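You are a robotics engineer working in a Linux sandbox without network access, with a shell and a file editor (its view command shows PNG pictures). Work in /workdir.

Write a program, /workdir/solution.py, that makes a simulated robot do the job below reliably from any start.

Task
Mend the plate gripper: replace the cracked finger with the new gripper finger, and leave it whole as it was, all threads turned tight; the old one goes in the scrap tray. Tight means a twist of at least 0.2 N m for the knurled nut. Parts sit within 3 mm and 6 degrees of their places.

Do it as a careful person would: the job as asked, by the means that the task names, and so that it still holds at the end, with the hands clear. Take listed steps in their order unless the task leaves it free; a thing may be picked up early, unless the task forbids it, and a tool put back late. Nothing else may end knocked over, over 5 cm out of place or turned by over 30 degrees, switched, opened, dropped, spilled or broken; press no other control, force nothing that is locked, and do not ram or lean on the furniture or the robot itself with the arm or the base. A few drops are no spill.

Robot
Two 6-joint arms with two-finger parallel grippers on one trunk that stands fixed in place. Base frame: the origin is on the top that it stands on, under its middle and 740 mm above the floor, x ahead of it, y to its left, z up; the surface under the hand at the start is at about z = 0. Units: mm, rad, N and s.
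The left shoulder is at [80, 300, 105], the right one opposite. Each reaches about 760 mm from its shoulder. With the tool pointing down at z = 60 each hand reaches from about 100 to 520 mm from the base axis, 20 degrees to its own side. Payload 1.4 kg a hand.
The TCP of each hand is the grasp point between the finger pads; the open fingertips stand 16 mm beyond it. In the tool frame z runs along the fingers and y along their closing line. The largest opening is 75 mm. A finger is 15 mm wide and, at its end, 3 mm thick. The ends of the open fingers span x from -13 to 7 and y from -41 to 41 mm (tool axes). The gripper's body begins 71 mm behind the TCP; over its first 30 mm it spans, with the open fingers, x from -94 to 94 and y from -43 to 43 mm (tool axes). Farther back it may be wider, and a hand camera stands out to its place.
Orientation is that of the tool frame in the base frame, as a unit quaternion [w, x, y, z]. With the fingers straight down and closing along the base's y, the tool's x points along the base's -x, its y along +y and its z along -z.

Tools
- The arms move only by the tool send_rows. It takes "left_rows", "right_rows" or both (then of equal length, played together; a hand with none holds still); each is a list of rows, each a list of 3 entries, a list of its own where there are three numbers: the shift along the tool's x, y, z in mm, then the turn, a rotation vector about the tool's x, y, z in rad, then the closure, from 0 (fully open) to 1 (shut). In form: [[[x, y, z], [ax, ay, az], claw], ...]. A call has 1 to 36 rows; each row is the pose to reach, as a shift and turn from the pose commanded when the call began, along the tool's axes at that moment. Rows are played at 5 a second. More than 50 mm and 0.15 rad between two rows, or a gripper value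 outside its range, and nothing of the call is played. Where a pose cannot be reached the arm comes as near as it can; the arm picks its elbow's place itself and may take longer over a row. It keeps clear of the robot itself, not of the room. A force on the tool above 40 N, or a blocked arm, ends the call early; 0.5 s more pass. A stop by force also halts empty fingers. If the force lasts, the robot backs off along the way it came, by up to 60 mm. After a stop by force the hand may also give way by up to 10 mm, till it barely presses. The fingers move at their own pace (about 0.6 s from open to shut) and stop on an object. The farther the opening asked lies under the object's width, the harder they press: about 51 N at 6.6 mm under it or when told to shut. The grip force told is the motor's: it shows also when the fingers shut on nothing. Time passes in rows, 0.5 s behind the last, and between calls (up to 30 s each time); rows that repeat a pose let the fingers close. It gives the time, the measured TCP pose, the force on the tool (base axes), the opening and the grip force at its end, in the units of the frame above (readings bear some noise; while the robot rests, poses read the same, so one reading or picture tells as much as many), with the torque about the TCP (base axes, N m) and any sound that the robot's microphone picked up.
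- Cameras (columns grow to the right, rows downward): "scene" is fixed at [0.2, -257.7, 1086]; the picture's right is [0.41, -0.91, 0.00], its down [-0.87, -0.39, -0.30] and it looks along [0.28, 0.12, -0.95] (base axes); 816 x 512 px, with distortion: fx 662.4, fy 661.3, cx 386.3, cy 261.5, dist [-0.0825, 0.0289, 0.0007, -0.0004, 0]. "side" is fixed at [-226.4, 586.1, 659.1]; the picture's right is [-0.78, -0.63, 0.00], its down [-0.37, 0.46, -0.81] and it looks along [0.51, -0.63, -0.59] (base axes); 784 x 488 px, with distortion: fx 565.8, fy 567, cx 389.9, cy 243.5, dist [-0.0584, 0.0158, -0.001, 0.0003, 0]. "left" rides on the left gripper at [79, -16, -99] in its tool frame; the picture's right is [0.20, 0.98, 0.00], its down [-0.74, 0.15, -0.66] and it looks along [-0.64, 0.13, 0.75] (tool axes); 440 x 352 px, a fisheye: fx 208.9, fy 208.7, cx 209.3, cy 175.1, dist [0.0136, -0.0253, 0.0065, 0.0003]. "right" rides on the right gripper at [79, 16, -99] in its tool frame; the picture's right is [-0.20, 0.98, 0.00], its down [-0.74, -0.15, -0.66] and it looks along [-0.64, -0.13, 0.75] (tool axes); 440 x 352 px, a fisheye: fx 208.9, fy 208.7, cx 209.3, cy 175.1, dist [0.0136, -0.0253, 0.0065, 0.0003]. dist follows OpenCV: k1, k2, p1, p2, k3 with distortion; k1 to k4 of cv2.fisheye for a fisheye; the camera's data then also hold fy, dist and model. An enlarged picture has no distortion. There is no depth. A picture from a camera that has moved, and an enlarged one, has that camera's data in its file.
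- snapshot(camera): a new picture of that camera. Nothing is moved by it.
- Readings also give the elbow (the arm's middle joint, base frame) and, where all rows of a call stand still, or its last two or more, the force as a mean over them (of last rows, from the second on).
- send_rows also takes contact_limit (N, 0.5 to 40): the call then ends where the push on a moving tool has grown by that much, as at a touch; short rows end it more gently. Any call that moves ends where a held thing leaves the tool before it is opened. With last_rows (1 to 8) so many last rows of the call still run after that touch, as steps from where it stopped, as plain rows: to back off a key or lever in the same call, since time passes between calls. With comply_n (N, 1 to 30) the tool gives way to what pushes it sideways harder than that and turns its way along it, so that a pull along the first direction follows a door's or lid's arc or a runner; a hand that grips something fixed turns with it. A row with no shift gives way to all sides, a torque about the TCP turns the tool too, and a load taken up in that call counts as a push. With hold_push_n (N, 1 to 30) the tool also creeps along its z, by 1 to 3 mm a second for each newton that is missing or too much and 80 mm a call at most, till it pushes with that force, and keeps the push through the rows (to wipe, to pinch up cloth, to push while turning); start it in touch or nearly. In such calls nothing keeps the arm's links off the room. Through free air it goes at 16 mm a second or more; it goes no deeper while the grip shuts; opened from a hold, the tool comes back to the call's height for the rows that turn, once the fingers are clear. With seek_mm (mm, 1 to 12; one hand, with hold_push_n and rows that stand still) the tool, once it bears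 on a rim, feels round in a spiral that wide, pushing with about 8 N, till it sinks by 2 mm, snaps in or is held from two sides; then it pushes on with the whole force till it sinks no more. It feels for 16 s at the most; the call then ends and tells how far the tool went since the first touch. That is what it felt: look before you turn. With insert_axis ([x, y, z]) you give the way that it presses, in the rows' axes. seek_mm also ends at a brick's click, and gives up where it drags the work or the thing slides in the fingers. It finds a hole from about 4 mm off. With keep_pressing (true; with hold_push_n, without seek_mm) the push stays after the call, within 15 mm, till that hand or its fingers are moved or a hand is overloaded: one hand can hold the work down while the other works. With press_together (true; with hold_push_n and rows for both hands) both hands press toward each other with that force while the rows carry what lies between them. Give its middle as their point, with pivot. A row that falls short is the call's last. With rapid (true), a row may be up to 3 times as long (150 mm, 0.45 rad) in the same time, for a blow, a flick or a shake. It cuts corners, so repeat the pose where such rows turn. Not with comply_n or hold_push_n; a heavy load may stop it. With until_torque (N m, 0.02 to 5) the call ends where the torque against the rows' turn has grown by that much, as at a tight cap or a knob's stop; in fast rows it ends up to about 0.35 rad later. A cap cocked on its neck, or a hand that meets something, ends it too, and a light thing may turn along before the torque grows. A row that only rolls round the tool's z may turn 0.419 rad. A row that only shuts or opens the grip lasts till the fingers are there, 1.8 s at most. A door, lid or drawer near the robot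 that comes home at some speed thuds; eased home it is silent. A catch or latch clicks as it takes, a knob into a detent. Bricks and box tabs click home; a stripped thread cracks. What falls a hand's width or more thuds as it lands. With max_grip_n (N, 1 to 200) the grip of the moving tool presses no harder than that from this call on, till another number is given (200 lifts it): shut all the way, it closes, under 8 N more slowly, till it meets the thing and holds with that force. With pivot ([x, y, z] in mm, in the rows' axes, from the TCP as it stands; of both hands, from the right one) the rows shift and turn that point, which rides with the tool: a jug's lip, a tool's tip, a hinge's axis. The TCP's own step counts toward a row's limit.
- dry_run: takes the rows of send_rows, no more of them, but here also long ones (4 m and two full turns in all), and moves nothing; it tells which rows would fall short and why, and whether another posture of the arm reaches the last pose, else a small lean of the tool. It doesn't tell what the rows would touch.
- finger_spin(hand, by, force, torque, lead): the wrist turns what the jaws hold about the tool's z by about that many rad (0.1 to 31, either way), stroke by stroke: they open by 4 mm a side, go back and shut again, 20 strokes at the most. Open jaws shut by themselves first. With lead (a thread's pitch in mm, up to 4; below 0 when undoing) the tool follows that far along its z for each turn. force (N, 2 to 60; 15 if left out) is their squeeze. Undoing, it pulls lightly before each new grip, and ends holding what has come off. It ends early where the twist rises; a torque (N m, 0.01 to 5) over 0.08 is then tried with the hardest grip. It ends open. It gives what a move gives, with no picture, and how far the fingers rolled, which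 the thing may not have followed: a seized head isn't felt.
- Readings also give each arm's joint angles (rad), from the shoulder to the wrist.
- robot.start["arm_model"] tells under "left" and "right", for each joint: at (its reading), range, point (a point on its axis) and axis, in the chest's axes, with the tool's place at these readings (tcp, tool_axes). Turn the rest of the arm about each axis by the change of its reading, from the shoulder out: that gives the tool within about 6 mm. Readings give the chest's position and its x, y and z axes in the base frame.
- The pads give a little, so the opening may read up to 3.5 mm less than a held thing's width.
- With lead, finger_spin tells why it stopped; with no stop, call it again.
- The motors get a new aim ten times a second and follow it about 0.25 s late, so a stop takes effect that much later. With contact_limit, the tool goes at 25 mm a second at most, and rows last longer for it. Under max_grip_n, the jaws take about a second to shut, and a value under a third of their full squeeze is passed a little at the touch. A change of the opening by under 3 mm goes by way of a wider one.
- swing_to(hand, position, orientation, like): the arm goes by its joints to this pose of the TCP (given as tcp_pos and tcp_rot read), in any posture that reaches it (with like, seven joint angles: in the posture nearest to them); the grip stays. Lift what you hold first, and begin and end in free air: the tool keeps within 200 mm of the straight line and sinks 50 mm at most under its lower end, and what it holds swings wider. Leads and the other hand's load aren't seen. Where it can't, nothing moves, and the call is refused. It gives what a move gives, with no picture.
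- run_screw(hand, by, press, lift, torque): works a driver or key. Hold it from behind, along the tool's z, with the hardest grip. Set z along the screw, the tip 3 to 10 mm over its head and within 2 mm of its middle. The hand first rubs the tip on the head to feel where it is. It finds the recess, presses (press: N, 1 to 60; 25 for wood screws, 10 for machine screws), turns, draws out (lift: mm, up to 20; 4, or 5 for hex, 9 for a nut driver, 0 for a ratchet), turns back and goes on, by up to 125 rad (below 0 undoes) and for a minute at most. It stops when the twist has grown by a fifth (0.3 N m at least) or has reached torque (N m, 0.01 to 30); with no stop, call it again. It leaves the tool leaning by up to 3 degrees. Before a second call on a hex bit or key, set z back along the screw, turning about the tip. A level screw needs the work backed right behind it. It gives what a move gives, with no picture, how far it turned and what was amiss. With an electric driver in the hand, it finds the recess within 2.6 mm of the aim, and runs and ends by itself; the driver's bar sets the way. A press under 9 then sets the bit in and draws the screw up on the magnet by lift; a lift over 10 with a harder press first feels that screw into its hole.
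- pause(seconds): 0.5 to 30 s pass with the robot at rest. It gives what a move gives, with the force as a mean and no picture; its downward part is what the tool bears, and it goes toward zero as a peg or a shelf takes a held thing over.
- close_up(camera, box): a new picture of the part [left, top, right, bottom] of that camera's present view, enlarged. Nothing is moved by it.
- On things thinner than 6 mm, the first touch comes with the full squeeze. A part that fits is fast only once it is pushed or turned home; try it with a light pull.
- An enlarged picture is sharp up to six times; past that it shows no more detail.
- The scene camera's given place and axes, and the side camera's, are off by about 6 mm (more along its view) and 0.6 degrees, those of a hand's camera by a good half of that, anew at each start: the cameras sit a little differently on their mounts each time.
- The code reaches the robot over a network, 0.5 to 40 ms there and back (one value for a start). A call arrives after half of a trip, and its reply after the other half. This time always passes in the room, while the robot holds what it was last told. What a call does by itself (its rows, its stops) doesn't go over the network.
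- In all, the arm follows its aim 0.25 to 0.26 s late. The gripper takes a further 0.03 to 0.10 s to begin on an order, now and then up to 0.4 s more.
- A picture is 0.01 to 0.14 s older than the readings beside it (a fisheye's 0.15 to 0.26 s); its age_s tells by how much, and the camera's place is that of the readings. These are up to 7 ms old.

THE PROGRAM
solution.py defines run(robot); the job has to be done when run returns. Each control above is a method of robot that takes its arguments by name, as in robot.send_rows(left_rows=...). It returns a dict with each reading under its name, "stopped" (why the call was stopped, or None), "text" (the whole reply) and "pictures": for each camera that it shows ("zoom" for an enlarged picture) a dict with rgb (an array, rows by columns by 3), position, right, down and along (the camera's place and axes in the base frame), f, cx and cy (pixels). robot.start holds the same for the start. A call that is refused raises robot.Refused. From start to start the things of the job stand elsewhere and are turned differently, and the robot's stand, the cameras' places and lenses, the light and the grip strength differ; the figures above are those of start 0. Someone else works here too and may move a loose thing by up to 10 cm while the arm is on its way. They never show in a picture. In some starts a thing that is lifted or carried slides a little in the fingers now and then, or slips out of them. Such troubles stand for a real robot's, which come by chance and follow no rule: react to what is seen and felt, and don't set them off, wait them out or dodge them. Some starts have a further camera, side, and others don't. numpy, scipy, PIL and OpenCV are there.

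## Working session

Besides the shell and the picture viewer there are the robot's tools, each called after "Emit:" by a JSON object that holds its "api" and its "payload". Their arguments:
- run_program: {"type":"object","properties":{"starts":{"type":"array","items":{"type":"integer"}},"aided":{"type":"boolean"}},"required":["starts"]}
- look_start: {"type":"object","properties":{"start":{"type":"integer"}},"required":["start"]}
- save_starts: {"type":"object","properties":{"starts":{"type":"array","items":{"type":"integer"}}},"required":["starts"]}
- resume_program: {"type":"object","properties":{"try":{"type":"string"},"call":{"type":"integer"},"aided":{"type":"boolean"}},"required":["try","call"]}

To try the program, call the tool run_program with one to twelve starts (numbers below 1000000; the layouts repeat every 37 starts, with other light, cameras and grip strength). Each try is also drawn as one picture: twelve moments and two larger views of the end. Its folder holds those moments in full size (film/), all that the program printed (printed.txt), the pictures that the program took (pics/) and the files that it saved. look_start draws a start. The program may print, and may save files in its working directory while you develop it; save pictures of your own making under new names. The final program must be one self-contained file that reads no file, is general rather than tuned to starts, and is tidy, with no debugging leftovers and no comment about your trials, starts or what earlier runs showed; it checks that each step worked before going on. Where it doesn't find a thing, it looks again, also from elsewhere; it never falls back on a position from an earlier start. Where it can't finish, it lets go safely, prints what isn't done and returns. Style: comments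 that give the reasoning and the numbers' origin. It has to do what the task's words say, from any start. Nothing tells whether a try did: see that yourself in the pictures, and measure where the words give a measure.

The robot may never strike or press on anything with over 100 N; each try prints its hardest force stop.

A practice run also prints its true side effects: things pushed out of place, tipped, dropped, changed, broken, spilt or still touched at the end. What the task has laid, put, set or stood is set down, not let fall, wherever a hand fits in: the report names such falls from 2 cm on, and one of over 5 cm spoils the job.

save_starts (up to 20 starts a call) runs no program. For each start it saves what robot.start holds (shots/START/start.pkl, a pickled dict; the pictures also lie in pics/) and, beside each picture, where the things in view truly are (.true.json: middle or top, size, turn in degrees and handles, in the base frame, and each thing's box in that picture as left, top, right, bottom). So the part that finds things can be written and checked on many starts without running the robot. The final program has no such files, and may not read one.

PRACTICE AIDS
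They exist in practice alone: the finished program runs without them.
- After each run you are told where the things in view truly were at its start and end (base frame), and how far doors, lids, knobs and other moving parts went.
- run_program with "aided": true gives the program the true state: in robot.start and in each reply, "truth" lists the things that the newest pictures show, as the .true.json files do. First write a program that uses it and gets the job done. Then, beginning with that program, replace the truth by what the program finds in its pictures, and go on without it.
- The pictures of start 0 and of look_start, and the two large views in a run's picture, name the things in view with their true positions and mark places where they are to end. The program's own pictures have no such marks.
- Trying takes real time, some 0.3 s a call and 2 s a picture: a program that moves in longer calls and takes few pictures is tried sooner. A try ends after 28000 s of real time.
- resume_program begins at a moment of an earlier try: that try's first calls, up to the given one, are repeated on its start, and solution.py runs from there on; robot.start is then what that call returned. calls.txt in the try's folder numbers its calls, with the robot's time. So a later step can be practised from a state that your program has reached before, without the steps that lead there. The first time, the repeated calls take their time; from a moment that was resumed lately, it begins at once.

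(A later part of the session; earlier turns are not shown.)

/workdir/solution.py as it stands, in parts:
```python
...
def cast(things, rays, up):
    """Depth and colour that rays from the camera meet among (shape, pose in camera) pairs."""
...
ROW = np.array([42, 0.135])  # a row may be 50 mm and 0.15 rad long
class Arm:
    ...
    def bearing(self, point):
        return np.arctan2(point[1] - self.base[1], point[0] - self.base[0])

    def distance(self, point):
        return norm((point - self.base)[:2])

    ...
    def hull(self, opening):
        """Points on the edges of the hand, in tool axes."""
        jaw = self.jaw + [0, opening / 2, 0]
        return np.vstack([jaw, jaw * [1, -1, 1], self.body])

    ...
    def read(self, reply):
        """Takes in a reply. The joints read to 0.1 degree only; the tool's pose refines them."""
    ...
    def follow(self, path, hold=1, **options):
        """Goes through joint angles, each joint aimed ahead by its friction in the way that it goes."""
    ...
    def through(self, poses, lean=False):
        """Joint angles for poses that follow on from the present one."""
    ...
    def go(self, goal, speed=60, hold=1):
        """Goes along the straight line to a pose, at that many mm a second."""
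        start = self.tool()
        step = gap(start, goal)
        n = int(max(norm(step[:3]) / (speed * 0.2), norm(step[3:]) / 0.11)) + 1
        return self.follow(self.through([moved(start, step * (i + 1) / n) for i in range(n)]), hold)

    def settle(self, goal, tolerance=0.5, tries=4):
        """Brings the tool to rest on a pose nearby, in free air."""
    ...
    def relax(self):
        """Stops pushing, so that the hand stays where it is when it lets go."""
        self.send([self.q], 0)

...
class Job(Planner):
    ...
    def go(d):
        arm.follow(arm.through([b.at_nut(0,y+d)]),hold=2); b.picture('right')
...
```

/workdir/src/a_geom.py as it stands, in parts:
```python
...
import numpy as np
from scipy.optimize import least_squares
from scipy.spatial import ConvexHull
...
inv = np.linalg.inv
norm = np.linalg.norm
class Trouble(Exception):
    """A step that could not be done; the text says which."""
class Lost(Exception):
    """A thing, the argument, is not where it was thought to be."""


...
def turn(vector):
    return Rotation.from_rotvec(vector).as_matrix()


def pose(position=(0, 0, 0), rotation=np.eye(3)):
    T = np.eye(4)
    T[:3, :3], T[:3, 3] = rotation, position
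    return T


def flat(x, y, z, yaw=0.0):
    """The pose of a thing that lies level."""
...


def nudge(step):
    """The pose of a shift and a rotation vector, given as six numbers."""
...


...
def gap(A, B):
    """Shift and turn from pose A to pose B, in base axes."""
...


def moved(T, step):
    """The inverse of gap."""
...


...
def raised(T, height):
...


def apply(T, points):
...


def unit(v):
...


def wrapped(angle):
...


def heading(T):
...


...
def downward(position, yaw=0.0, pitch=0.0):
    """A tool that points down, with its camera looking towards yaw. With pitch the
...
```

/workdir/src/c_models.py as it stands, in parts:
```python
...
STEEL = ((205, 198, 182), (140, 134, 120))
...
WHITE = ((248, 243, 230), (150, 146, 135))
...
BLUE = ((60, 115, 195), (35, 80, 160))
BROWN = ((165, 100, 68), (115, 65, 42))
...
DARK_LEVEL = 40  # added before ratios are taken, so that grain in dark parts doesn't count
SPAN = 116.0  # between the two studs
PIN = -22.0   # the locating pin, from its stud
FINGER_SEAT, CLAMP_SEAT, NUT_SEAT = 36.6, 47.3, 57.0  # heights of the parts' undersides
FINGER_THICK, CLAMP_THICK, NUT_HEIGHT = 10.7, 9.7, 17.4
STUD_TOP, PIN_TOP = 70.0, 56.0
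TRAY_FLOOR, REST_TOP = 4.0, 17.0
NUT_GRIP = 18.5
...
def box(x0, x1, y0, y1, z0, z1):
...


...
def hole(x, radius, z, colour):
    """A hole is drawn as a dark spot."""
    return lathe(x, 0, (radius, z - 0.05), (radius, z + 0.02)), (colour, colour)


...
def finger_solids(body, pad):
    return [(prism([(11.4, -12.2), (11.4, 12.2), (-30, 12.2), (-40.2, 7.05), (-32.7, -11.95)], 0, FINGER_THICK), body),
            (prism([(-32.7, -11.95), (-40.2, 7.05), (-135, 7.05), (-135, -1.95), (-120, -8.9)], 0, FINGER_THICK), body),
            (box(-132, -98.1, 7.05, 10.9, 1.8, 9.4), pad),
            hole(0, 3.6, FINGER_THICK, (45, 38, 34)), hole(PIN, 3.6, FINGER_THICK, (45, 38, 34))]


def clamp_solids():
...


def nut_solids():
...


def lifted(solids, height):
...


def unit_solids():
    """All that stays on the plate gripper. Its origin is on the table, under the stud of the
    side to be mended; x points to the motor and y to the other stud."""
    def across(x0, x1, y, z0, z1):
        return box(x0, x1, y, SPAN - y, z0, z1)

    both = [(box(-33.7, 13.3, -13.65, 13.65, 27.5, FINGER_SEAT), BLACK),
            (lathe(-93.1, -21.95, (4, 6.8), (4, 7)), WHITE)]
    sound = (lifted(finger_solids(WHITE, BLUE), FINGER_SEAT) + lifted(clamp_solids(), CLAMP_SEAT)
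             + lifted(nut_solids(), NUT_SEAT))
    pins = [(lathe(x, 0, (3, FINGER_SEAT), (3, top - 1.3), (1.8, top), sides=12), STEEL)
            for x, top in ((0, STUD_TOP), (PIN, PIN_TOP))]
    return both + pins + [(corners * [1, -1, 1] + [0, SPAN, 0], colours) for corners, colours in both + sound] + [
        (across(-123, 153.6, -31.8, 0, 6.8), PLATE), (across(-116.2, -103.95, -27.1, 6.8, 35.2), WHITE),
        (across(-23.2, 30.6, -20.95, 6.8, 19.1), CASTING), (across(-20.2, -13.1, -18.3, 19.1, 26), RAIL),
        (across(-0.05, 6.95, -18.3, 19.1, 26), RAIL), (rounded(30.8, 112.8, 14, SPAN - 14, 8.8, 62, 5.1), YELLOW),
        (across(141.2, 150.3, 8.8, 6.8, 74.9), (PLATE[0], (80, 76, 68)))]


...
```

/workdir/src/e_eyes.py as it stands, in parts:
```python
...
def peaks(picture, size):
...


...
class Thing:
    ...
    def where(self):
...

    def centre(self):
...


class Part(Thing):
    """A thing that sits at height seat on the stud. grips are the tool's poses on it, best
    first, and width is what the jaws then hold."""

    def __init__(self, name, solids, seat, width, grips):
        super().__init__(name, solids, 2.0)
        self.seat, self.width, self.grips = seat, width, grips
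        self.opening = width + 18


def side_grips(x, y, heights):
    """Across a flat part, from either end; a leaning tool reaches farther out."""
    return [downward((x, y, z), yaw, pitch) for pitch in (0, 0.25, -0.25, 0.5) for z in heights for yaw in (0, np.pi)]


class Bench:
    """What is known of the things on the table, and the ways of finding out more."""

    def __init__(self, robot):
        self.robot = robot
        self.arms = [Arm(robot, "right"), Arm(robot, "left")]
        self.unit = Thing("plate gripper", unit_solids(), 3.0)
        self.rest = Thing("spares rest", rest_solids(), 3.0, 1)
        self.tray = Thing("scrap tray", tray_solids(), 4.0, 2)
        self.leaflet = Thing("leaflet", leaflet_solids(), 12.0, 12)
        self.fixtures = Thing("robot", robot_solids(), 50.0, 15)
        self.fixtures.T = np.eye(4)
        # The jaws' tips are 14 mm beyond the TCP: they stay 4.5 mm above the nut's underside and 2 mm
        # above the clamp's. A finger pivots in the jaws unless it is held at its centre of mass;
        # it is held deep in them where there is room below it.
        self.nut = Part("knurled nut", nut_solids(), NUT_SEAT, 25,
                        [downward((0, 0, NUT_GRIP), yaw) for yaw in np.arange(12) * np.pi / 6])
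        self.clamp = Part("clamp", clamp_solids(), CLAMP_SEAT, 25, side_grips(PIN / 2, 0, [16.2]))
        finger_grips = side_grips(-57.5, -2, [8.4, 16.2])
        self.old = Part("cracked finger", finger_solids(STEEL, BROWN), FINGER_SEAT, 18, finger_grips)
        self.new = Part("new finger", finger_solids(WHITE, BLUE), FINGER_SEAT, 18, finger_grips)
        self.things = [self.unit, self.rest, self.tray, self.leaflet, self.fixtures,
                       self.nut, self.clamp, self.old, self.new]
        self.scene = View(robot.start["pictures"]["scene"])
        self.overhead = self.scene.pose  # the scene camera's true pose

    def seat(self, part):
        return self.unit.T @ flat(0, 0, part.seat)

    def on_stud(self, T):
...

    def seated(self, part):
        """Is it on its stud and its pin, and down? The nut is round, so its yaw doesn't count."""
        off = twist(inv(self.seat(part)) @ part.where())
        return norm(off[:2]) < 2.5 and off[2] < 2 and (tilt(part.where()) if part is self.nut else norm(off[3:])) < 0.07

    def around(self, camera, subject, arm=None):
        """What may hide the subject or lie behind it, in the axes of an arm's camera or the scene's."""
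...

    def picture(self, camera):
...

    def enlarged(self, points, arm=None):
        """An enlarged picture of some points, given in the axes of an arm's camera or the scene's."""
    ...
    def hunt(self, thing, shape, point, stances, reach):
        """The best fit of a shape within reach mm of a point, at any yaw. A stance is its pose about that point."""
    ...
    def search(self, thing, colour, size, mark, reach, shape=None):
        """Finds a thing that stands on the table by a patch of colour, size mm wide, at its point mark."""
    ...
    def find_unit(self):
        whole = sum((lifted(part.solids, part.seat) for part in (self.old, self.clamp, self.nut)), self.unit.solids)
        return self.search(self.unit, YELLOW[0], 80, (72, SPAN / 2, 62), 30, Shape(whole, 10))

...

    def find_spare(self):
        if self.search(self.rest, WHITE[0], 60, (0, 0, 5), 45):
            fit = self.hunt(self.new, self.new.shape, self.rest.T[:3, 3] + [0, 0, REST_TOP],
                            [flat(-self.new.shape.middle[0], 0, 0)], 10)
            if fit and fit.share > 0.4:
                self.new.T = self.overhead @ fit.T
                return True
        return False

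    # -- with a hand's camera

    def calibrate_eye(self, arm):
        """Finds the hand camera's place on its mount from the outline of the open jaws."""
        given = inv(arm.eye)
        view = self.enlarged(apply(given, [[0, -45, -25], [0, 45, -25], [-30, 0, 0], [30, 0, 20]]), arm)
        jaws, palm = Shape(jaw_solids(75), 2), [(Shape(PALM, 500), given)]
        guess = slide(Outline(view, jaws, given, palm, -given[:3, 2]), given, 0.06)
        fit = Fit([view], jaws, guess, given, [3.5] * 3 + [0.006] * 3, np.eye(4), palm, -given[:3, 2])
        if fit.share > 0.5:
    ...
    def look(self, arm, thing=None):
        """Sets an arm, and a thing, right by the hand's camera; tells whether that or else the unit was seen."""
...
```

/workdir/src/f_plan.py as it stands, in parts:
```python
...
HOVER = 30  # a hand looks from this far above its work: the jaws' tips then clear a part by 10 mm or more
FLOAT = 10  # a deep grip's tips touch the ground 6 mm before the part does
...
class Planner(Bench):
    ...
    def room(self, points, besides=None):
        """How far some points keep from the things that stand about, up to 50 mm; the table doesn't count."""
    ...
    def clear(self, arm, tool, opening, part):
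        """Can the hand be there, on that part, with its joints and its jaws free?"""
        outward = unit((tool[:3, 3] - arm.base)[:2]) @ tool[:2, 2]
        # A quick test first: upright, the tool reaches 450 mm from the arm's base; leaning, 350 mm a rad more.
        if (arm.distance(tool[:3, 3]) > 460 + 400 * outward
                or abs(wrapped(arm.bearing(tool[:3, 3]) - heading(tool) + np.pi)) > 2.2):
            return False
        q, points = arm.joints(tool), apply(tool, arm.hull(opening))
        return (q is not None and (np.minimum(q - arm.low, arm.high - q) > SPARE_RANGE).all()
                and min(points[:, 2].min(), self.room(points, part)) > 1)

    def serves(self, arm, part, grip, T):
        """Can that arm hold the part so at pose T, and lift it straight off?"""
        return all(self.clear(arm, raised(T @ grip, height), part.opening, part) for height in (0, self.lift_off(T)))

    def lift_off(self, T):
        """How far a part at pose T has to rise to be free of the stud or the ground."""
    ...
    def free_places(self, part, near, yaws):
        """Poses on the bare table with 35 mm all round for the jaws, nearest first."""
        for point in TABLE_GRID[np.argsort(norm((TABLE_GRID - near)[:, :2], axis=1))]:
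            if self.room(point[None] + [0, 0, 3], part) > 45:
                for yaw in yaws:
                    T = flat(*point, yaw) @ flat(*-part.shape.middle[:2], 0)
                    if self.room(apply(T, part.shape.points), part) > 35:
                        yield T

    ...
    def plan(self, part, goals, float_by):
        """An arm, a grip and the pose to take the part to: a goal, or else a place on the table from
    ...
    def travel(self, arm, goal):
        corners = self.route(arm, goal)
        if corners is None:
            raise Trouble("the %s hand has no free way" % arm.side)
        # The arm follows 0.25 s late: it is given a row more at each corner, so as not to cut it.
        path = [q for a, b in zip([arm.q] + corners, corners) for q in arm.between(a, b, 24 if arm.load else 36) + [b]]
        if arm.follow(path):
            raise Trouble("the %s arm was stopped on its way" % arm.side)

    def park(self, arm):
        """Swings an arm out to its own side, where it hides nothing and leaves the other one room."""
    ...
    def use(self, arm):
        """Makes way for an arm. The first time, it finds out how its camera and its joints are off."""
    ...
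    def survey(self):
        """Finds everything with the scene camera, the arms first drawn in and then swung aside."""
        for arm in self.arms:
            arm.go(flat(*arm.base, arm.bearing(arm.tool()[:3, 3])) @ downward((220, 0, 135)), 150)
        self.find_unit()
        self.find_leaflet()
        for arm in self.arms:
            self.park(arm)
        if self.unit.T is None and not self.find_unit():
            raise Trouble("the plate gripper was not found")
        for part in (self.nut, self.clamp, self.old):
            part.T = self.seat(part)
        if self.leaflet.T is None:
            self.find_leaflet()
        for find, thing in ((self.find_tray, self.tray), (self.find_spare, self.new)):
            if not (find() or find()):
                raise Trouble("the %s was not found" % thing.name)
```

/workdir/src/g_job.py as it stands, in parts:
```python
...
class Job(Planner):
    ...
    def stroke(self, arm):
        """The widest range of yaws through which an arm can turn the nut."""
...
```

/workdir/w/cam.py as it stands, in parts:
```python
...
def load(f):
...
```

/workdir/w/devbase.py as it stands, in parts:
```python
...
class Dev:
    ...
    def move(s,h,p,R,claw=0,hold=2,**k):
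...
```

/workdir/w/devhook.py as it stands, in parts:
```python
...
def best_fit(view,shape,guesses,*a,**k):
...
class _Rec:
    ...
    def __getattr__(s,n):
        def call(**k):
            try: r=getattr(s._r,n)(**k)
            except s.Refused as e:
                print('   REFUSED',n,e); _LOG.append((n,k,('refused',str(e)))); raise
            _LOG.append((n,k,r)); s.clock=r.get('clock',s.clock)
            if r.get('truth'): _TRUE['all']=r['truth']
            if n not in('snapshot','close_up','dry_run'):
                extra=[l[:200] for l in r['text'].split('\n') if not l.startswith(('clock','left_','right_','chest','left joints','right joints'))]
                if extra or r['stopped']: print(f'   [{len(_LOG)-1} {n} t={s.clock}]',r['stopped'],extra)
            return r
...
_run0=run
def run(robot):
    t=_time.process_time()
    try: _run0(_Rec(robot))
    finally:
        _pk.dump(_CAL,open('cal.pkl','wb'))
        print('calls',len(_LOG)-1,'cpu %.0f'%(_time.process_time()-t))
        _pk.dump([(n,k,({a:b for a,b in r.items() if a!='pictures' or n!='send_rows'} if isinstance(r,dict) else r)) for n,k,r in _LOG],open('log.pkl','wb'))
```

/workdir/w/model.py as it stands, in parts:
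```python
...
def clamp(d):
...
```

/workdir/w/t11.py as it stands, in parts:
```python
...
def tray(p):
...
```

```bash
cd /workdir && cp -r src w/src_bak1 && python3 - <<'E'
import re
def sub(f,a,b,n=1):
    s=open(f).read(); assert a in s,(f,a); open(f,'w').write(s.replace(a,b,n))
# ---- models
sub('src/c_models.py','''            (box(-132, -98.1, 7.05, 10.9, 1.8, 9.4), pad),
            hole(0, 3.6, FINGER_THICK, (45, 38, 34)), hole(PIN, 3.6, FINGER_THICK, (45, 38, 34))]''',
'''            (box(-132, -98.1, 7.05, 10.9, 1.8, 9.4), pad)] + [
        hole(x, 3.6, z, (45, 38, 34)) for x in (0, PIN) for z in (0, FINGER_THICK)]''')
sub('src/c_models.py','(radius, z - 0.05), (radius, z + 0.02)','(radius, z - 0.02), (radius, z + 0.02)')
sub('src/c_models.py','''    sound = (lifted(finger_solids(WHITE, BLUE), FINGER_SEAT) + lifted(clamp_solids(), CLAMP_SEAT)
             + lifted(nut_solids(), NUT_SEAT))
''','''    sound = lifted(finger_solids(WHITE, BLUE), FINGER_SEAT) + lifted(clamp_solids(), CLAMP_SEAT)
''')
sub('src/c_models.py','"""All that stays on the plate gripper. Its','"""The plate gripper without its nuts and what comes off. Its')
sub('src/a_geom.py','import least_squares','import least_squares, linprog')
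sub('src/a_geom.py','''    """A thing, the argument, is not where it was thought to be."""''','''    """A thing, the argument, is not where it was thought to be; with None, something was in the way."""''')
# ---- eyes
sub('src/e_eyes.py',s0:='''class Part(Thing):''' ,s0)
s=open('src/e_eyes.py').read()
a=s.index('class Part(Thing):'); b=s.index('class Bench:')
s=s[:a]+'''class Part(Thing):
    """A thing that belongs at pose seat on the plate gripper. It can lie on the table with any of the
    rolls about its x axis, the right way up first. grips are the tool's poses on it, best first."""

    def __init__(self, name, solids, seat, rolls, grips):
        super().__init__(name, solids, 2.0)
        self.seat, self.grips, self.stances = seat, grips, []
        for roll in rolls:
            rolled = apply(nudge([0, 0, 0, roll, 0, 0]), self.shape.corners)
            self.stances.append(nudge(np.r_[-(rolled.max(0) + rolled.min(0))[:2] / 2, -rolled[:, 2].min(), roll, 0, 0]))

    def stance(self):
        """The stance nearest to its present pose."""
        return max(self.stances, key=lambda stance: stance[2, :3] @ self.where()[2, :3])

    def width(self, grip):
        """What the jaws, which are 15 mm wide, hold at that grip."""
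        points = apply(inv(grip), self.shape.points)
        return np.ptp(points[np.abs(points[:, 0]) < 7.5, 1])

    def opening(self, grip):
        return self.width(grip) + 18  # 9 mm a side allow for the arm's errors away from the plate gripper


def side_grips(x, y, thickness, heights, rolls):
    """Across a flat part, from either end; a leaning tool reaches farther out."""
    return [nudge([x, y, thickness / 2, -roll, 0, 0]) @ downward((0, 0, z - thickness / 2), yaw, pitch)
            for roll in rolls for pitch in (0, 0.25, -0.25, 0.5) for z in heights for yaw in (0, np.pi)]


'''+s[b:]
a=s.index("        self.nut = Part("); b=s.index("        self.scene = View")
s=s[:a]+'''        nut_grips = [downward((0, 0, NUT_GRIP), yaw) for yaw in np.arange(12) * np.pi / 6]
        self.nut, self.other_nut = [Part(name, nut_solids(), flat(0, y, NUT_SEAT), (0, np.pi / 2, np.pi), nut_grips)
                                    for name, y in (("knurled nut", 0), ("other knurled nut", SPAN))]
        rolls = (0, np.pi / 2, -np.pi / 2, np.pi)
        self.clamp = Part("clamp", clamp_solids(), flat(0, 0, CLAMP_SEAT), rolls[:2],
                          side_grips(PIN / 2, 0, CLAMP_THICK, [16.2], rolls[:2]))
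        self.old, self.new = [Part(name, finger_solids(*colours), flat(0, 0, FINGER_SEAT), rolls,
                                   side_grips(-57.5, -2, FINGER_THICK, [8.4, 16.2], rolls))
                              for name, colours in (("cracked finger", (STEEL, BROWN)), ("new finger", (WHITE, BLUE)))]
        self.parts = [self.nut, self.clamp, self.old, self.new]
        self.things = [self.unit, self.other_nut, self.fixtures, self.leaflet, self.tray, self.rest] + self.parts
'''+s[b:]
s=s.replace("return self.unit.T @ flat(0, 0, part.seat)","return self.unit.T @ part.seat")
s=s.replace('''        whole = sum((lifted(part.solids, part.seat) for part in (self.old, self.clamp, self.nut)), self.unit.solids)
''','''        whole = self.unit.solids + [(apply(part.seat, corners), colours) for part in (
            self.old, self.clamp, self.nut, self.other_nut) for corners, colours in part.solids]
''')
s=s.replace("[flat(-self.new.shape.middle[0], 0, 0)], 10)","self.new.stances[:1], 10)")
s=s.replace('''    # -- with a hand's camera
''','''    def rested(self, part, T):
        """Where a part comes to lie that is let down at pose T: its middle sinks as low as it can."""
        if self.on_stud(T) and T[2, 2] > 0.9:
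            return T
        middle = apply(T, part.shape.middle)
        points = apply(T, part.shape.points)
        aside = points[:, :2] - middle[:2]
        # Seen from far above, and 2 mm within its outline, lest it is hung on something that it lies next to.
        above = pose((*middle[:2], 1e4))
        rays = unit(np.c_[aside - 2 * unit(aside), np.full(len(points), -1e4)])
        under = [(t.shape, inv(above) @ t.T) for t in self.things if t is not part and t.T is not None and not t.holder]
        ground = np.maximum(1e4 + cast(under, rays, np.array([0, 0, 1]))[0] * rays[:, 2], 0)
        rise, along_x, along_y = linprog([1, 0, 0], -np.c_[np.ones(len(points)), aside], points[:, 2] - ground,
                                         bounds=[(None, None), (-0.6, 0.6), (-0.6, 0.6)]).x
        return pose(middle + [0, 0, rise], turn([np.arctan(along_y), -np.arctan(along_x), 0])) @ pose(-middle) @ T

    def confirm(self, thing, T):
        """The fit of a thing in the scene's picture, if it lies at pose T to within a few mm."""
        back = inv(self.overhead)
        fit = best_fit(self.enlarged(apply(back @ T, thing.shape.corners)), thing.shape, [back @ T],
                       back @ pose(apply(T, thing.shape.middle)), 6, [5, 5, 2, 0.02, 0.02, 0.1],
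                       self.around(self.overhead, thing), self.overhead[2, :3])
        return fit if fit and fit.share > 0.45 else None

    def find_part(self, part, last):
        """Finds a part that was last at that pose: under that, or where the scene has changed."""
        view = self.picture("scene")
        change = norm(np.log((view.rgb + float(DARK_LEVEL)) / (self.first_scene.rgb + float(DARK_LEVEL))), axis=-1)
        size = np.ptp(part.shape.corners[:, 0]) / 2
        uv = peaks(np.minimum(change, 0.5) - 0.08, size * view.f / self.overhead[2, 3])
        points, origin = [apply(last, part.shape.middle)], self.overhead[:3, 3]
        if len(uv):
            depth = cast(self.around(self.overhead, part), view.rays(uv), self.overhead[2, :3])[0]
            rays = view.rays(uv) @ self.overhead[:3, :3].T
            seen = origin + rays * np.minimum(depth, -origin[2] / rays[:, 2])[:, None]
            points += sorted(seen[seen[:, 2] < 80], key=lambda point: norm(point - points[0]))[:8]
        fits = [self.confirm(part, self.seat(part))] if norm((last - self.unit.T)[:2, 3]) < 30 else []
        for point in points:
            if any(fit and fit.share > 0.7 for fit in fits):
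                break
            level = self.rested(part, flat(*point, heading(last)) @ part.stances[0])
            point = np.r_[point[:2], apply(level, part.shape.middle)[2] - part.shape.middle[2]]
            fit = self.hunt(part, part.shape, point, part.stances, 10 + size / 2)
            if fit and fit.share > 0.3:
                fits.append(self.confirm(part, self.rested(part, self.overhead @ fit.T)))
        best = max(filter(None, fits), key=lambda fit: fit.share * np.sqrt(fit.count), default=None)
        if best:
            part.T = self.rested(part, self.overhead @ best.T)
        return best is not None

    # -- with a hand's camera
''')
open('src/e_eyes.py','w').write(s)
# ---- planner
f='src/f_plan.py'
sub(f,'raised(T @ grip, height), part.opening, part)','raised(T @ grip, height), part.opening(grip), part)')
sub(f,'T = flat(*point, yaw) @ flat(*-part.shape.middle[:2], 0)','T = flat(*point, yaw) @ part.stance()')
sub(f,'''        outward = unit((tool[:3, 3] - arm.base)[:2]) @ tool[:2, 2]
''','''        outward = unit((tool[:3, 3] - arm.base)[:2]) @ tool[:2, 2]
''')
sub(f,'if (arm.distance(tool[:3, 3]) > 460 + 400 * outward','if (tool[2, 2] > -0.4 or arm.distance(tool[:3, 3]) > 460 + 400 * outward')
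sub(f,'''            raise Trouble("the %s arm was stopped on its way" % arm.side)''','''            raise Lost(None)''')
sub(f,'for part in (self.nut, self.clamp, self.old):','for part in (self.nut, self.other_nut, self.clamp, self.old):')
s=open(f).read()
s+='''        self.first_scene = self.picture("scene")

    def review(self, lost):
        """With the arms out of the way, finds the lost thing again, and whatever else has moved."""
        loose = [t for t in [self.leaflet, self.tray, self.rest] + self.parts
                 if t.T is not None and not t.holder and (t is lost or not self.on_stud(t.T))]
        last = {thing: thing.T for thing in loose}
        if lost in self.parts and not lost.holder:
            lost.T = None
        for arm in self.arms:
            if arm.height() < 110:
                arm.go(raised(arm.tool(), 30), 40)
            self.park(arm)
        missing = [thing for thing in loose if thing.T is None or not self.confirm(thing, thing.T)]
        for thing in missing:
            thing.T = None
        finders = {self.leaflet: self.find_leaflet, self.tray: self.find_tray, self.rest: self.find_rest}
        for thing in missing:
            if not (finders[thing]() if thing in finders else self.find_part(thing, last[thing])):
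                raise Trouble("the %s was not found again" % thing.name)
'''
open(f,'w').write(s)
sub('src/e_eyes.py','''    def find_spare(self):
        if self.search(self.rest, WHITE[0], 60, (0, 0, 5), 45):''','''    def find_rest(self):
        return self.search(self.rest, WHITE[0], 60, (0, 0, 5), 45)

    def find_spare(self):
        if self.find_rest():''')
E
git -C /workdir status >/dev/null 2>&1; rm src/g_job.py
cat > src/g_hands.py <<'E'


# ---------------------------------------------------------------- handling parts

class Handler(Planner):
    """Takes parts up, carries them and puts them down or on, looking before and after each move."""

    def expect(self, arm, thing):
        if not self.look(arm, thing):
            raise Lost(thing)

    def close_on(self, arm, part, grip):
        arm.grip(0)
        if abs(arm.opening - part.width(grip)) > 3.5:  # more than the pads give
            arm.grip(part.opening(grip))
            raise Lost(part)

    def take(self, arm, part, grip):
        """Notes that the shut jaws hold a part; they have drawn it to their middle."""
        part.T, part.holder = inv(arm.tool()) @ part.T, arm
        part.T[1, 3] -= apply(part.T, grip[:3, 3])[1]
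        part.held, arm.load, arm.held_width = part.T, part, arm.opening

    def let_go(self, arm):
        part = arm.load
        part.T, part.holder, arm.load = part.where(), None, None
        arm.relax()
        arm.grip(part.opening(inv(part.held)))

    def pick(self, arm, part, grip):
        self.use(arm)
        arm.grip(part.opening(grip))
        self.travel(arm, raised(part.T @ grip, HOVER))
        for _ in range(3):
            self.expect(arm, part)
            above = raised(part.T @ grip, HOVER - 8)
            aside = norm(gap(arm.tool(), above)[:2])
            arm.go(above)
            if aside < 4:  # else the picture was taken too far aside to trust
                break
        goal, lift = part.T @ grip, self.lift_off(part.T)
        if arm.go(goal, 40) or arm.height() > goal[2, 3] + 6:  # a jaw has landed on something
            raise Lost(part)
        arm.settle(goal, 1.0)
        self.close_on(arm, part, grip)
        self.take(arm, part, grip)
        arm.go(raised(goal, lift + 3), 30)
        self.look(arm, part)

    def lay(self, arm, part, goal):
        """Sets the held part down on a level surface."""
        self.travel(arm, raised(goal @ inv(part.T), 22))
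        self.look(arm, part)
        tool = goal @ inv(part.T)
        tips = apply(tool, arm.hull(arm.opening))[:, 2].min()
        # Aimed 3 mm too low, which is about 3 N on this soft arm, so that it surely touches.
        arm.go(raised(tool, max(apply(goal, part.shape.corners)[:, 2].min() - tips, 0) - 3), 30, hold=2)
        self.let_go(arm)
        part.T = goal
        arm.go(raised(tool, HOVER))
        self.expect(arm, part)

    def lower(self, arm, part, seat, height, below):
        """Presses the held part down to a height above its seat; tells whether it got under below.
        The gears' play leaves the hand up to 2 mm off, and a pin's chamfer catches 1.8 mm. So a part
        that stands on a pin is rubbed round on it in a small circle, about where the picture puts the hole."""
        for radius in (0, 2.5, 2.5, 3.5, 3.5):
            goal = raised(seat @ inv(part.T), height)
            if radius:
                ring = [pose((radius * np.cos(a), radius * np.sin(a), 0)) @ goal for a in np.arange(11) * np.pi / 5]
                arm.follow(arm.through([goal, goal] + ring + [goal]))
            else:
                arm.go(goal, 20)
            self.look(arm, part)
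            if part.where()[2, 3] < seat[2, 3] + below:
                return True
        return False

    def insert(self, arm, part, seat):
        """Lowers the held part over the stud, by the sight of both in one picture; tells whether it went on."""
        top = STUD_TOP - seat[2, 3]
        self.travel(arm, raised(seat @ inv(part.T), top + 14))
        for _ in range(2):
            for height in (top + 5, top + 3):
                self.look(arm, part)
                arm.go(raised(seat @ inv(part.T), height), 20)
            # Aimed 7 mm too low, the soft arm presses with about 7 N. The nut stops on its thread.
            if self.lower(arm, part, seat, top - 7, top - 3.2) and (part is self.nut or self.lower(arm, part, seat, -5, 2)):
                return True
            arm.go(raised(arm.tool(), STUD_TOP + 10 - part.where()[2, 3]), 30)
        return False

    def bring(self, part, goals, float_by):
        """Gets a part into a hand that can take it to one of the goals; gives the arm and that goal."""
        for _ in range(3):
            arm, grip, goal, final = self.plan(part, goals, float_by)
            if not part.holder:
                self.pick(arm, part, grip)
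            if final:
                return arm, goal
            self.lay(arm, part, goal)
        raise Trouble("no way was found to carry the %s" % part.name)

    def set_aside(self, part):
        yaws = heading(part.where()) + np.array([0, 0.5, -0.5, 1, -1, 1.5, -1.5, 2, -2])
        arm, goal = self.bring(part, list(islice(self.free_places(part, part.centre(), yaws), 200)), FLOAT)
        self.lay(arm, part, goal)
E
cat > src/h_nut.py <<'E'


# ---------------------------------------------------------------- turning a nut

PITCH = 1.0   # of the thread
THREAD = 6.2  # how far above its seat the nut comes free


class Spanner:
    """A hand at work on a nut. It turns it in strokes about the stud, between the yaws low and high.
    The TCP lies off the wrist's axis, so all joints take part, and the camera keeps them centred."""

    def __init__(self, handler, nut):
        self.handler, self.nut, self.seat = handler, nut, handler.seat(nut)
        self.opening = nut.opening(nut.grips[0])
        arms = sorted(handler.arms, key=lambda arm: arm.distance(self.seat[:3, 3]))
        strokes = [(arm,) + self.widest_stroke(arm) for arm in arms]
        self.arm, self.low, self.high = max(strokes, key=lambda stroke: round(stroke[2] - stroke[1]))
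        if self.high - self.low < 0.8:
            raise Trouble("no hand can turn the %s" % nut.name)
        self.rise = PITCH * (self.high - self.low) / (2 * np.pi)
        self.height = nut.T[2, 3] - self.seat[2, 3]  # of the nut above its seat

    def at(self, yaw, above=0.0):
        """The tool's pose on the nut, or so far above that."""
        return self.seat @ downward((0, 0, NUT_GRIP + self.height + above), yaw)

    def widest_stroke(self, arm):
        runs = [[]]
        for yaw in arm.bearing(self.seat[:3, 3]) - heading(self.seat) + np.arange(-2, 2, 0.1):
            tools = [self.seat @ downward((0, 0, NUT_GRIP + height), yaw) for height in (0, 12)]
            if all(self.handler.clear(arm, tool, self.opening, self.nut) for tool in tools):
                runs[-1].append(yaw)
            else:
                runs.append([])
        run = max(runs, key=len) or [0]
        return run[0], run[-1]

    def yaw(self):
        middle = (self.low + self.high) / 2
        return middle + wrapped(heading(inv(self.seat) @ self.arm.tool()) - np.pi - middle)

    def approach(self, *yaws):
        """Looks from above at each of the yaws, as the arm's errors differ there, and goes down at the last."""
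        self.handler.use(self.arm)
        self.arm.grip(self.opening)
        for yaw in yaws:
            self.handler.travel(self.arm, self.at(yaw, HOVER - 5))
            if not (self.handler.look(self.arm) or self.handler.look(self.arm)):
                raise Trouble("the %s hand's camera has lost the plate gripper" % self.arm.side)
        self.arm.go(self.at(yaws[-1]), 40)

    def swing(self, end, above=0.0, pace=0.125, **options):
        """Turns the hand to a yaw, by pace a row; gives the reason if it was stopped."""
        start = self.yaw()
        yaws = np.linspace(start, end, int(abs(end - start) / pace) + 2)[1:]
        return self.arm.follow(self.arm.through([self.at(yaw, above) for yaw in yaws]), rapid=pace > ROW[1], **options)

    def close(self):
        self.nut.T = raised(self.seat, self.height)
        self.handler.close_on(self.arm, self.nut, self.nut.grips[0])

    def open(self):
        self.arm.relax()
        self.arm.grip(self.opening)

    def return_to(self, yaw, count):
        """Lets go and swings back for the next stroke; every fourth time the camera checks the centring."""
        self.open()
        self.swing(yaw, pace=0.3)
        if count % 4 == 3:
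            self.handler.look(self.arm)
            self.arm.go(self.at(yaw), 40)

    def leave(self):
        self.open()
        self.arm.go(self.at(self.yaw(), HOVER))

    def undo(self):
        """Turns the nut off its thread, and ends holding it above the stud."""
        arm, nut = self.arm, self.nut
        self.approach(self.high, self.low)
        self.handler.look(arm)
        for count in range(int((THREAD + 3) / self.rise)):
            self.close()
            before = arm.height()
            grip = downward((0, 0, before - nut.T[2, 3]), self.low)
            # Aimed 4 mm high, the hand pulls lightly: on its thread the nut rises by under 1.5 mm, off it by 4.
            self.swing(self.high, 4, pace=0.2)
            if arm.height() - before > 3:
                arm.go(self.at(self.high, 9), 40)
                if arm.height() - before > 6:
                    nut.T = arm.tool() @ inv(grip)
                    return self.handler.take(arm, nut, grip)
            self.height = min(self.height + self.rise, THREAD)
            self.return_to(self.low, count)
        raise Trouble("the nut doesn't come off")

    def run_down(self):
        """Turns the nut on till it resists; tells whether that was after all of its thread, rather than in a jam."""
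        self.approach(self.low, self.high)
        self.handler.look(self.arm)
        for count in range(int((THREAD + 3) / self.rise)):
            self.close()
            # Aimed 4 mm low, the hand presses lightly, so that the thread takes.
            stopped = self.swing(self.low, -4, until_torque=0.25)
            self.height = max(self.height - PITCH * (self.high - self.yaw()) / (2 * np.pi), 0)
            self.return_to(self.high, count)
            if stopped:
                return self.height < 1
        return False

    def tighten(self, twist, most):
        """From the start of a stroke, turns the nut on in small steps till it resists with that twist,
        by most rad at most; gives the twist that was reached."""
        self.swing(self.high - 0.2)
        friction = self.arm.torque  # what the joints alone show when the open hand turns this way
        self.close()
        start = self.yaw()
        while self.yaw() > max(start - most, self.low) and friction - self.arm.torque < twist:
            # The wrist gives by 0.1 rad for each N m, so it is aimed that much farther.
            if self.swing(self.yaw() - 0.06 - 0.1 * max(friction - self.arm.torque, 0), hold=2):
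                break
        reached = friction - self.arm.torque
        self.leave()
        return reached
E
cat > src/i_job.py <<'E'


# ---------------------------------------------------------------- the job

TIGHT = 0.2  # N m, from the task


class Job(Handler):
    """Works out each next step from where the things are, so that it can carry on after a mishap."""

    def __init__(self, robot):
        super().__init__(robot)
        self.threaded = True  # the nut is on its thread
        self.fitted = []      # the parts that were put on, and seen to sit right
        self.tight = []       # the nuts whose twist was measured

    def on_table(self, part):
        return not part.holder and self.room(apply(part.T, part.shape.points), part) > 10 and part.centre()[2] < 16

    def scrapped(self):
        if self.tray.T is None or self.old.T is None or self.old.holder:
            return False
        corners = apply(inv(self.tray.T) @ self.old.T, self.old.shape.corners)
        return (np.abs(corners) < [95, 55, 32]).all()

    def undo_nut(self):
        spanner = Spanner(self, self.nut)
        spanner.undo()
        self.threaded = False
        spanner.arm.go(raised(spanner.arm.tool(), self.lift_off(self.nut.where()) + 3), 30)
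        self.look(spanner.arm, self.nut)

    def scrap(self):
        places = [flat(0, 0, TRAY_FLOOR, yaw + aside) @ self.old.stance() for aside in (0, 0.25, -0.25) for yaw in (0, np.pi)]
        arm, goal = self.bring(self.old, [self.tray.T @ place for place in places], FLOAT)
        place = inv(self.tray.T) @ goal
        self.travel(arm, raised(goal @ inv(self.old.T), 50))
        self.expect(arm, self.tray)
        self.lay(arm, self.old, self.tray.T @ place)

    def put_on(self, part):
        if part.stance() is not part.stances[0]:
            raise Trouble("the %s lies the wrong way up" % part.name)
        yaws = np.arange(12) * np.pi / 6 if part is self.nut else [0]
        arm, seat = self.bring(part, [self.seat(part) @ flat(0, 0, 0, yaw) for yaw in yaws], 0)
        if not self.insert(arm, part, seat):
            return self.set_aside(part)  # to take it afresh
        self.let_go(arm)
        part.T = raised(seat, THREAD * (part is self.nut))
        arm.go(raised(arm.tool(), HOVER))
        self.expect(arm, part)
        if self.seated(part, THREAD * (part is self.nut)):
            self.fitted.append(part)

    def do_up_nut(self):
        self.nut.T = raised(self.seat(self.nut), THREAD)
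        spanner, self.threaded = Spanner(self, self.nut), True
        if spanner.run_down():
            # Twice what is asked, since the joints' friction varies by 0.1 N m.
            twist = spanner.tighten(2 * TIGHT, 1.5)
            self.expect(spanner.arm, self.nut)
            if twist > 1.5 * TIGHT and self.seated(self.nut):
                return self.tight.append(self.nut)
        else:
            spanner.leave()
        self.fitted.remove(self.nut)

    def check_other_nut(self):
        """All threads are to end tight. This one is turned by less than the 30 degrees that count as a change."""
        spanner = Spanner(self, self.other_nut)
        spanner.approach(spanner.high)
        self.look(spanner.arm)
        if spanner.tighten(1.5 * TIGHT, 0.4) < TIGHT:
            raise Trouble("the other nut is loose")
        self.tight.append(self.other_nut)

    def step(self):
        """Does the next thing; tells whether there was one."""
        in_the_way = [part for part in (self.nut, self.clamp) if not self.on_table(part)]
        to_fit = [part for part in (self.new, self.clamp, self.nut) if part not in self.fitted]
        if self.threaded and self.nut not in self.fitted:
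            self.undo_nut()
        elif not self.scrapped():
            self.set_aside(in_the_way[0]) if in_the_way else self.scrap()
        elif to_fit:
            self.put_on(to_fit[0])
        elif self.nut not in self.tight:
            self.do_up_nut()
        elif self.other_nut not in self.tight:
            self.check_other_nut()
        else:
            return False
        return True

    def work(self):
        self.survey()
        for _ in range(30):  # the job has nine steps; the rest is for mishaps
            try:
                if not self.step():
                    return
            except Lost as lost:
                self.review(lost.args[0])
        raise Trouble("too much went wrong")

    def stand_down(self):
        """Sets down what is still held, and takes the hands out of the way."""
        for arm in self.arms:
            if arm.load:
                self.set_aside(arm.load)
            self.park(arm)

    def undone(self):
        checks = [(self.scrapped(), "the cracked finger is not in the tray")]
        checks += [(part in self.fitted, "the %s is not fitted" % part.name) for part in (self.new, self.clamp)]
        checks += [(nut in self.tight, "the %s is not known to be tight" % nut.name) for nut in (self.nut, self.other_nut)]
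        return [text for done, text in checks if not done]


def run(robot):
    job = Job(robot)
    for stage in (job.work, job.stand_down):
        try:
            stage()
        except (Trouble, Lost, robot.Refused) as trouble:
            print("Stopped:", trouble)
    print("Not done: " + "; ".join(job.undone()) if job.undone() else "The plate gripper is mended.")
E
python3 - <<'E'
def sub(f,a,b,n=1):
    s=open(f).read(); assert a in s,(f,a); open(f,'w').write(s.replace(a,b,n))
sub('/workdir/src/e_eyes.py','''    def seated(self, part):
        """Is it on its stud and its pin, and down? The nut is round, so its yaw doesn't count."""
        off = twist(inv(self.seat(part)) @ part.where())''','''    def seated(self, part, height=0.0):
        """Is it on its stud and its pin, and down to that height? The nut is round, so its yaw doesn't count."""
        off = twist(inv(raised(self.seat(part), height)) @ part.where())''')
E
cat > w/trace.py <<'E'

# ======== dev trace
def _truth_pose(part):
    nm={'knurled nut':'knurled nut','other knurled nut':'knurled nut','clamp':'finger clamp','cracked finger':'cracked finger','new finger':'gripper finger'}.get(part.name,part.name)
    c=part.centre() if part.T is not None else np.array([250,0,0]); L=[t for t in _TRUE.get('all',[]) if t['name']==nm and 'centre' in t]
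    if not L: return None
    t=min(L,key=lambda t:norm(np.array(t['centre'])-c)); return t['centre'],t['yaw'],t.get('tilt')
def _wrap(cls,name,after=None):
    f=getattr(cls,name)
    def g(self,*a,**k):
        d=' '.join(x.name if isinstance(x,Thing) else x.side if isinstance(x,Arm) else '%.2f'%x if isinstance(x,(int,float)) else '' for x in a)
        if not after: print(f'> {name} {d} t={_B[0].robot.clock}')
        try: r=f(self,*a,**k)
        except (Lost,Trouble) as e:
            if not hasattr(e,'shown'): e.shown=1; print('!!',type(e).__name__,getattr(e.args[0],'name',e.args[0]),'in',name,_tb.extract_tb(e.__traceback__)[-1].name,'t',_B[0].robot.clock)
            raise
        if after: print(f'  {name} {d}:',after(self,r,*a))
        return r
    setattr(cls,name,g)
for _n in 'survey undo_nut set_aside scrap put_on do_up_nut check_other_nut review pick lay insert stand_down'.split(): _wrap(Job,_n)
_wrap(Job,'plan',lambda s,r,*a:(r[0].side,'final' if r[3] else 'relay',r[2][:3,3].round(),round(np.degrees(heading(r[2]))),'grip',twist(r[1]).round(1)))
_wrap(Job,'lower',lambda s,r,arm,part,seat,*a:(r,twist(inv(seat)@part.where()).round(2),_truth_pose(part)))
_wrap(Job,'seated',lambda s,r,part,*a:(r,twist(inv(s.seat(part))@part.where()).round(2),_truth_pose(part)))
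_wrap(Job,'find_part',lambda s,r,part,*a:(r,r and (part.centre().round(),np.degrees(twist(part.T)[3:]).round()),_truth_pose(part)))
_wrap(Spanner,'widest_stroke',lambda s,r,*a:np.round(r,1))
_sw0=Spanner.swing
def _sw(s,end,*a,**k):
    z=s.arm.height(); r=_sw0(s,end,*a,**k)
    if s.arm.claw>0.9: print('    swing to %.2f: yaw %.2f h %.1f dz %.1f M %.2f w %.1f'%(end,s.yaw(),s.height,s.arm.height()-z,s.arm.torque,s.arm.opening))
    return r
Spanner.swing=_sw
_wrap(Spanner,'tighten',lambda s,r,*a:r)
E
python3 - <<'E'
s=open('/workdir/w/devhook.py').read()
s=s.replace("""    try: _run0(_Rec(robot))
    finally:""","""    try: _run0(_Rec(robot))
    finally:
        print('t',_B[0].robot.clock)""")
s=s.replace("""            if r.get('truth'): _TRUE['all']=r['truth']""","""            if r.get('truth'): _TRUE['all']=r['truth']
            if n=='close_up' or n=='snapshot': r['_arms']=[(a.tool(),a.eye,a.opening) for a in _B[0].arms]; r['_things']=[(t.name,None if t.T is None else t.where()) for t in _B[0].things]""")
open('/workdir/w/devhook.py','w').write(s)
E
w/build.sh w/devhook.py w/trace.py && python3 -c "
import pickle,types
exec(open('solution.py').read())
class R:
    start=pickle.load(open('shots/16/start.pkl','rb'))
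j=Job(R())
for p in j.parts: print(p.name,[round(p.width(g),1) for g in p.grips[::8]],[twist(s) for s in p.stances])
print(twist(j.new.grips[0]),twist(j.clamp.grips[0]))
"
```

```text
knurled nut [np.float64(25.8), np.float64(25.8)] [array([-0., -0., -0.,  0.,  0.,  0.]), array([-0.  ,  8.71, 12.9 ,  1.57,  0.  ,  0.  ]), array([-0.  ,  0.  , 17.42,  3.14,  0.  ,  0.  ])]
clamp [np.float64(25.2), np.float64(9.7)] [array([11., -0., -0.,  0.,  0.,  0.]), array([11.  ,  4.86, 12.6 ,  1.57,  0.  ,  0.  ])]
cracked finger [np.float64(18.3), np.float64(18.4), np.float64(10.7), np.float64(10.7), np.float64(10.7), np.float64(10.7), np.float64(18.3), np.float64(18.4)] [array([61.8 , -0.  ,  0.02,  0.  ,  0.  ,  0.  ]), array([61.8 ,  5.35, 12.2 ,  1.57,  0.  ,  0.  ]), array([61.8 , -5.35, 12.2 , -1.57,  0.  ,  0.  ]), array([61.8 ,  0.  , 10.72,  3.14,  0.  ,  0.  ])]
new finger [np.float64(18.3), np.float64(18.4), np.float64(10.7), np.float64(10.7), np.float64(10.7), np.float64(10.7), np.float64(18.3), np.float64(18.4)] [array([61.8 , -0.  ,  0.02,  0.  ,  0.  ,  0.  ]), array([61.8 ,  5.35, 12.2 ,  1.57,  0.  ,  0.  ]), array([61.8 , -5.35, 12.2 , -1.57,  0.  ,  0.  ]), array([61.8 ,  0.  , 10.72,  3.14,  0.  ,  0.  ])]
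[-57.5   -2.     8.4    0.     3.14   0.  ] [-11.     0.    16.2    0.     3.14   0.  ]
```

Emit:
{"api": "run_program", "payload": {"starts": [0,3], "aided": true}}

```text
start 0: the program ran to its end; ended at 1328 s after 907 calls; force stops 0; side effects: none; picture: runs/027_start0/film.png
truly, at the start (base frame, mm): gripper finger middle [257.0, 58.0, 42.0], turned 90.0 degrees; finger clamp middle [307.0, 58.0, 52.0], turned -90.0 degrees; gripper finger middle [261.0, -190.0, 23.0], turned -122.0 degrees; finger clamp middle [307.0, -58.0, 52.0], turned -90.0 degrees; knurled nut middle [318.0, 58.0, 65.0], turned -90.0 degrees; knurled nut middle [318.0, -58.0, 65.0], turned -90.0 degrees; cracked finger middle [257.0, -58.0, 42.0], turned -90.0 degrees; scrap top [319.0, 237.0, 4.0], turned -120.0 degrees; scrap tray middle [319.0, 237.0, 15.0], turned -120.0 degrees; leaflet middle [559.0, -326.0, 133.0], turned -80.0 degrees; spares rest middle [262.0, -191.0, 9.0], turned -122.0 degrees
truly, at the end (base frame, mm): gripper finger middle [257.0, 58.0, 42.0], turned 90.0 degrees; finger clamp middle [307.0, 58.0, 52.0], turned -90.0 degrees; gripper finger middle [256.0, -58.0, 42.0], turned -90.0 degrees; finger clamp middle [307.0, -58.0, 52.0], turned -90.0 degrees; knurled nut middle [318.0, 58.0, 65.0], turned -90.0 degrees; knurled nut middle [147.0, -101.0, 9.0], turned 9.0 degrees; cracked finger middle [318.0, 233.0, 10.0], turned -121.0 degrees; scrap top [316.0, 233.0, 4.0], turned -120.0 degrees; spares rest middle [262.0, -191.0, 9.0], turned -122.0 degrees; scrap tray middle [316.0, 233.0, 15.0], turned -120.0 degrees
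.1 -0.1  0.3]
   fit301 [853] measure knurled nut 0.12/11 d [ 0.  -0.4  0.2] [-0.1 -0.1  0. ]
   fit302 [857] locate  0.83/469 d [-0.8  0.7  0.2] [0.1 0.  0. ]
   fit303 [857] measure knurled nut 0.10/9 d [ 0.  -0.3  0.2] [-0.1 -0.1  0. ]
   fit304 [861] locate  0.80/454 d [ 0.2 -0.4  0.1] [-0.1 -0.1  0. ]
   fit305 [861] measure knurled nut 0.07/6 d [ 0.1 -0.1  0.1] [-0.  -0.1  0. ]
   fit306 [865] locate  0.82/469 d [ 0.2  0.1 -0.2] [ 0.1 -0.  -0.1]
   fit307 [865] measure knurled nut 0.05/5 d [0.4 0.  0. ] [-0.  -0.1  0. ]
  lower right knurled nut  6.00 9.80: (False, array([ 0.26,  2.07, 12.7 ,  0.01, -0.02,  0.01]), ([319.0, -60.0, 78.0], -19.0, 2))
   fit308 [869] locate  0.83/503 d [-0.4 -0.   0.6] [0.  0.1 0.1]
   fit309 [869] measure knurled nut 0.02/2 d [ 0.4  0.2 -0. ] [ 0.1 -0.1  0. ]
   fit310 [873] locate  0.80/466 d [ 0.5 -1.8 -0.7] [-0.2  0.3 -0.4]
   fit311 [873] measure knurled nut 0.07/6 d [ 0.3  0.3 -0.1] [ 0.1 -0.1  0. ]
   fit312 [878] locate  0.80/446 d [ 0.5  0.4 -0.2] [-0.  -0.1  0. ]
   fit313 [878] measure knurled nut 0.11/10 d [ 0.2  0.2 -0.1] [ 0.1 -0.1  0. ]
   fit314 [882] locate  0.84/464 d [-1.1  1.8  0.5] [ 0.2 -0.   0.2]
   fit315 [882] measure knurled nut 0.12/11 d [0.2 0.  0. ] [-0.  -0.1  0. ]
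   fit316 [886] locate  0.81/449 d [ 0.4 -0.6  0.1] [-0.2 -0.1  0.1]
   fit317 [886] measure knurled nut 0.12/11 d [ 0.2 -0.2  0.1] [-0.1 -0.1  0. ]
   fit318 [890] locate  0.82/459 d [-0.1  0.2 -0.2] [ 0.1 -0.  -0. ]
   fit319 [890] measure knurled nut 0.10/9 d [ 0.2  0.2 -0.1] [ 0.1 -0.1  0. ]
   fit320 [894] locate  0.81/463 d [-0.8  0.6  0.2] [ 0.1  0.2 -0. ]
   fit321 [894] measure knurled nut 0.08/7 d [ 0.2  0.5 -0.2] [0.2 0.1 0. ]
  lower right knurled nut  6.00 9.80: (False, array([-0.48,  1.93, 12.61,  0.01, -0.01,  0.01]), ([319.0, -60.0, 78.0], -19.0, 1))
> set_aside knurled nut t=1309.0
  plan knurled nut  10.00: ('right', 'final', array([ 140., -100.,    0.]), 28, 'grip', array([-0. ,  0. , 18. ,  1.7,  2.7, -0. ]))
> lay right knurled nut  t=1309.0
   fit322 [899] locate  0.66/428 d [ 2.   0.2 -0.3] [-0.8 -0.4 -0.8]
   fit323 [899] measure knurled nut 0.12/11 d [ 0.1  0.4 -0.2] [ 0.1 -0.  -0. ]
   fit324 [906] locate  0.68/487 d [ 1.2  0.2 -0.6] [ 0.1  0.  -0. ]
   fit325 [906] measure knurled nut 0.45/45 d [-2.1 -6.8  0. ] [ 0.1 -0.   1.8]
Stopped: too much went wrong
> stand_down  t=1322.3
Not done: the knurled nut is not known to be tight; the other knurled nut is not known to be tight
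t 1328.2
calls 907 cpu 158

start 3: the program ran to its end; ended at 23 s after 9 calls; force stops 0; side effects: none; picture: runs/027_start3/film.png
truly, at the start (base frame, mm): gripper finger middle [379.0, 34.0, 42.0], turned -135.0 degrees; finger clamp middle [343.0, 70.0, 52.0], turned 45.0 degrees; gripper finger middle [576.0, 91.0, 23.0], turned 43.0 degrees; finger clamp middle [425.0, 152.0, 52.0], turned 45.0 degrees; knurled nut middle [335.0, 78.0, 65.0], turned 45.0 degrees; knurled nut middle [417.0, 160.0, 65.0], turned 45.0 degrees; cracked finger middle [461.0, 116.0, 42.0], turned 45.0 degrees; scrap top [218.0, 27.0, 4.0], turned 62.0 degrees; leaflet middle [453.0, 511.0, 133.0], turned 32.0 degrees; spares rest middle [575.0, 92.0, 9.0], turned 43.0 degrees; scrap tray middle [218.0, 27.0, 15.0], turned 62.0 degrees
truly, at the end (base frame, mm): gripper finger middle [379.0, 34.0, 42.0], turned -135.0 degrees; finger clamp middle [343.0, 70.0, 52.0], turned 45.0 degrees; gripper finger middle [576.0, 91.0, 23.0], turned 43.0 degrees; finger clamp middle [425.0, 152.0, 52.0], turned 45.0 degrees; knurled nut middle [335.0, 78.0, 65.0], turned 45.0 degrees; knurled nut middle [417.0, 160.0, 65.0], turned 45.0 degrees; cracked finger middle [461.0, 116.0, 42.0], turned 45.0 degrees; scrap top [218.0, 27.0, 4.0], turned 62.0 degrees; leaflet middle [453.0, 511.0, 133.0], turned 32.0 degrees; scrap tray middle [218.0, 27.0, 15.0], turned 62.0 degrees; spares rest middle [575.0, 92.0, 9.0], turned 43.0 degrees
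> survey  t=0
   fit001 [6] hunt plate gripper 0.78/411 d [0. 0. 0.] [0. 0. 0.]
   fit002 [8] hunt leaflet 1.00/95 d [0. 0. 0.] [0. 0. 0.]
!! Trouble the left arm can't get out of the way in survey park t 23.0
Stopped: the left arm can't get out of the way
> stand_down  t=23.0
!! Trouble the left arm can't get out of the way in stand_down park t 23.0
Stopped: the left arm can't get out of the way
Not done: the cracked finger is not in the tray; the new finger is not fitted; the clamp is not fitted; the knurled nut is not known to be tight; the other knurled nut is not known to be tight
t 23.0
calls 9 cpu 16
```

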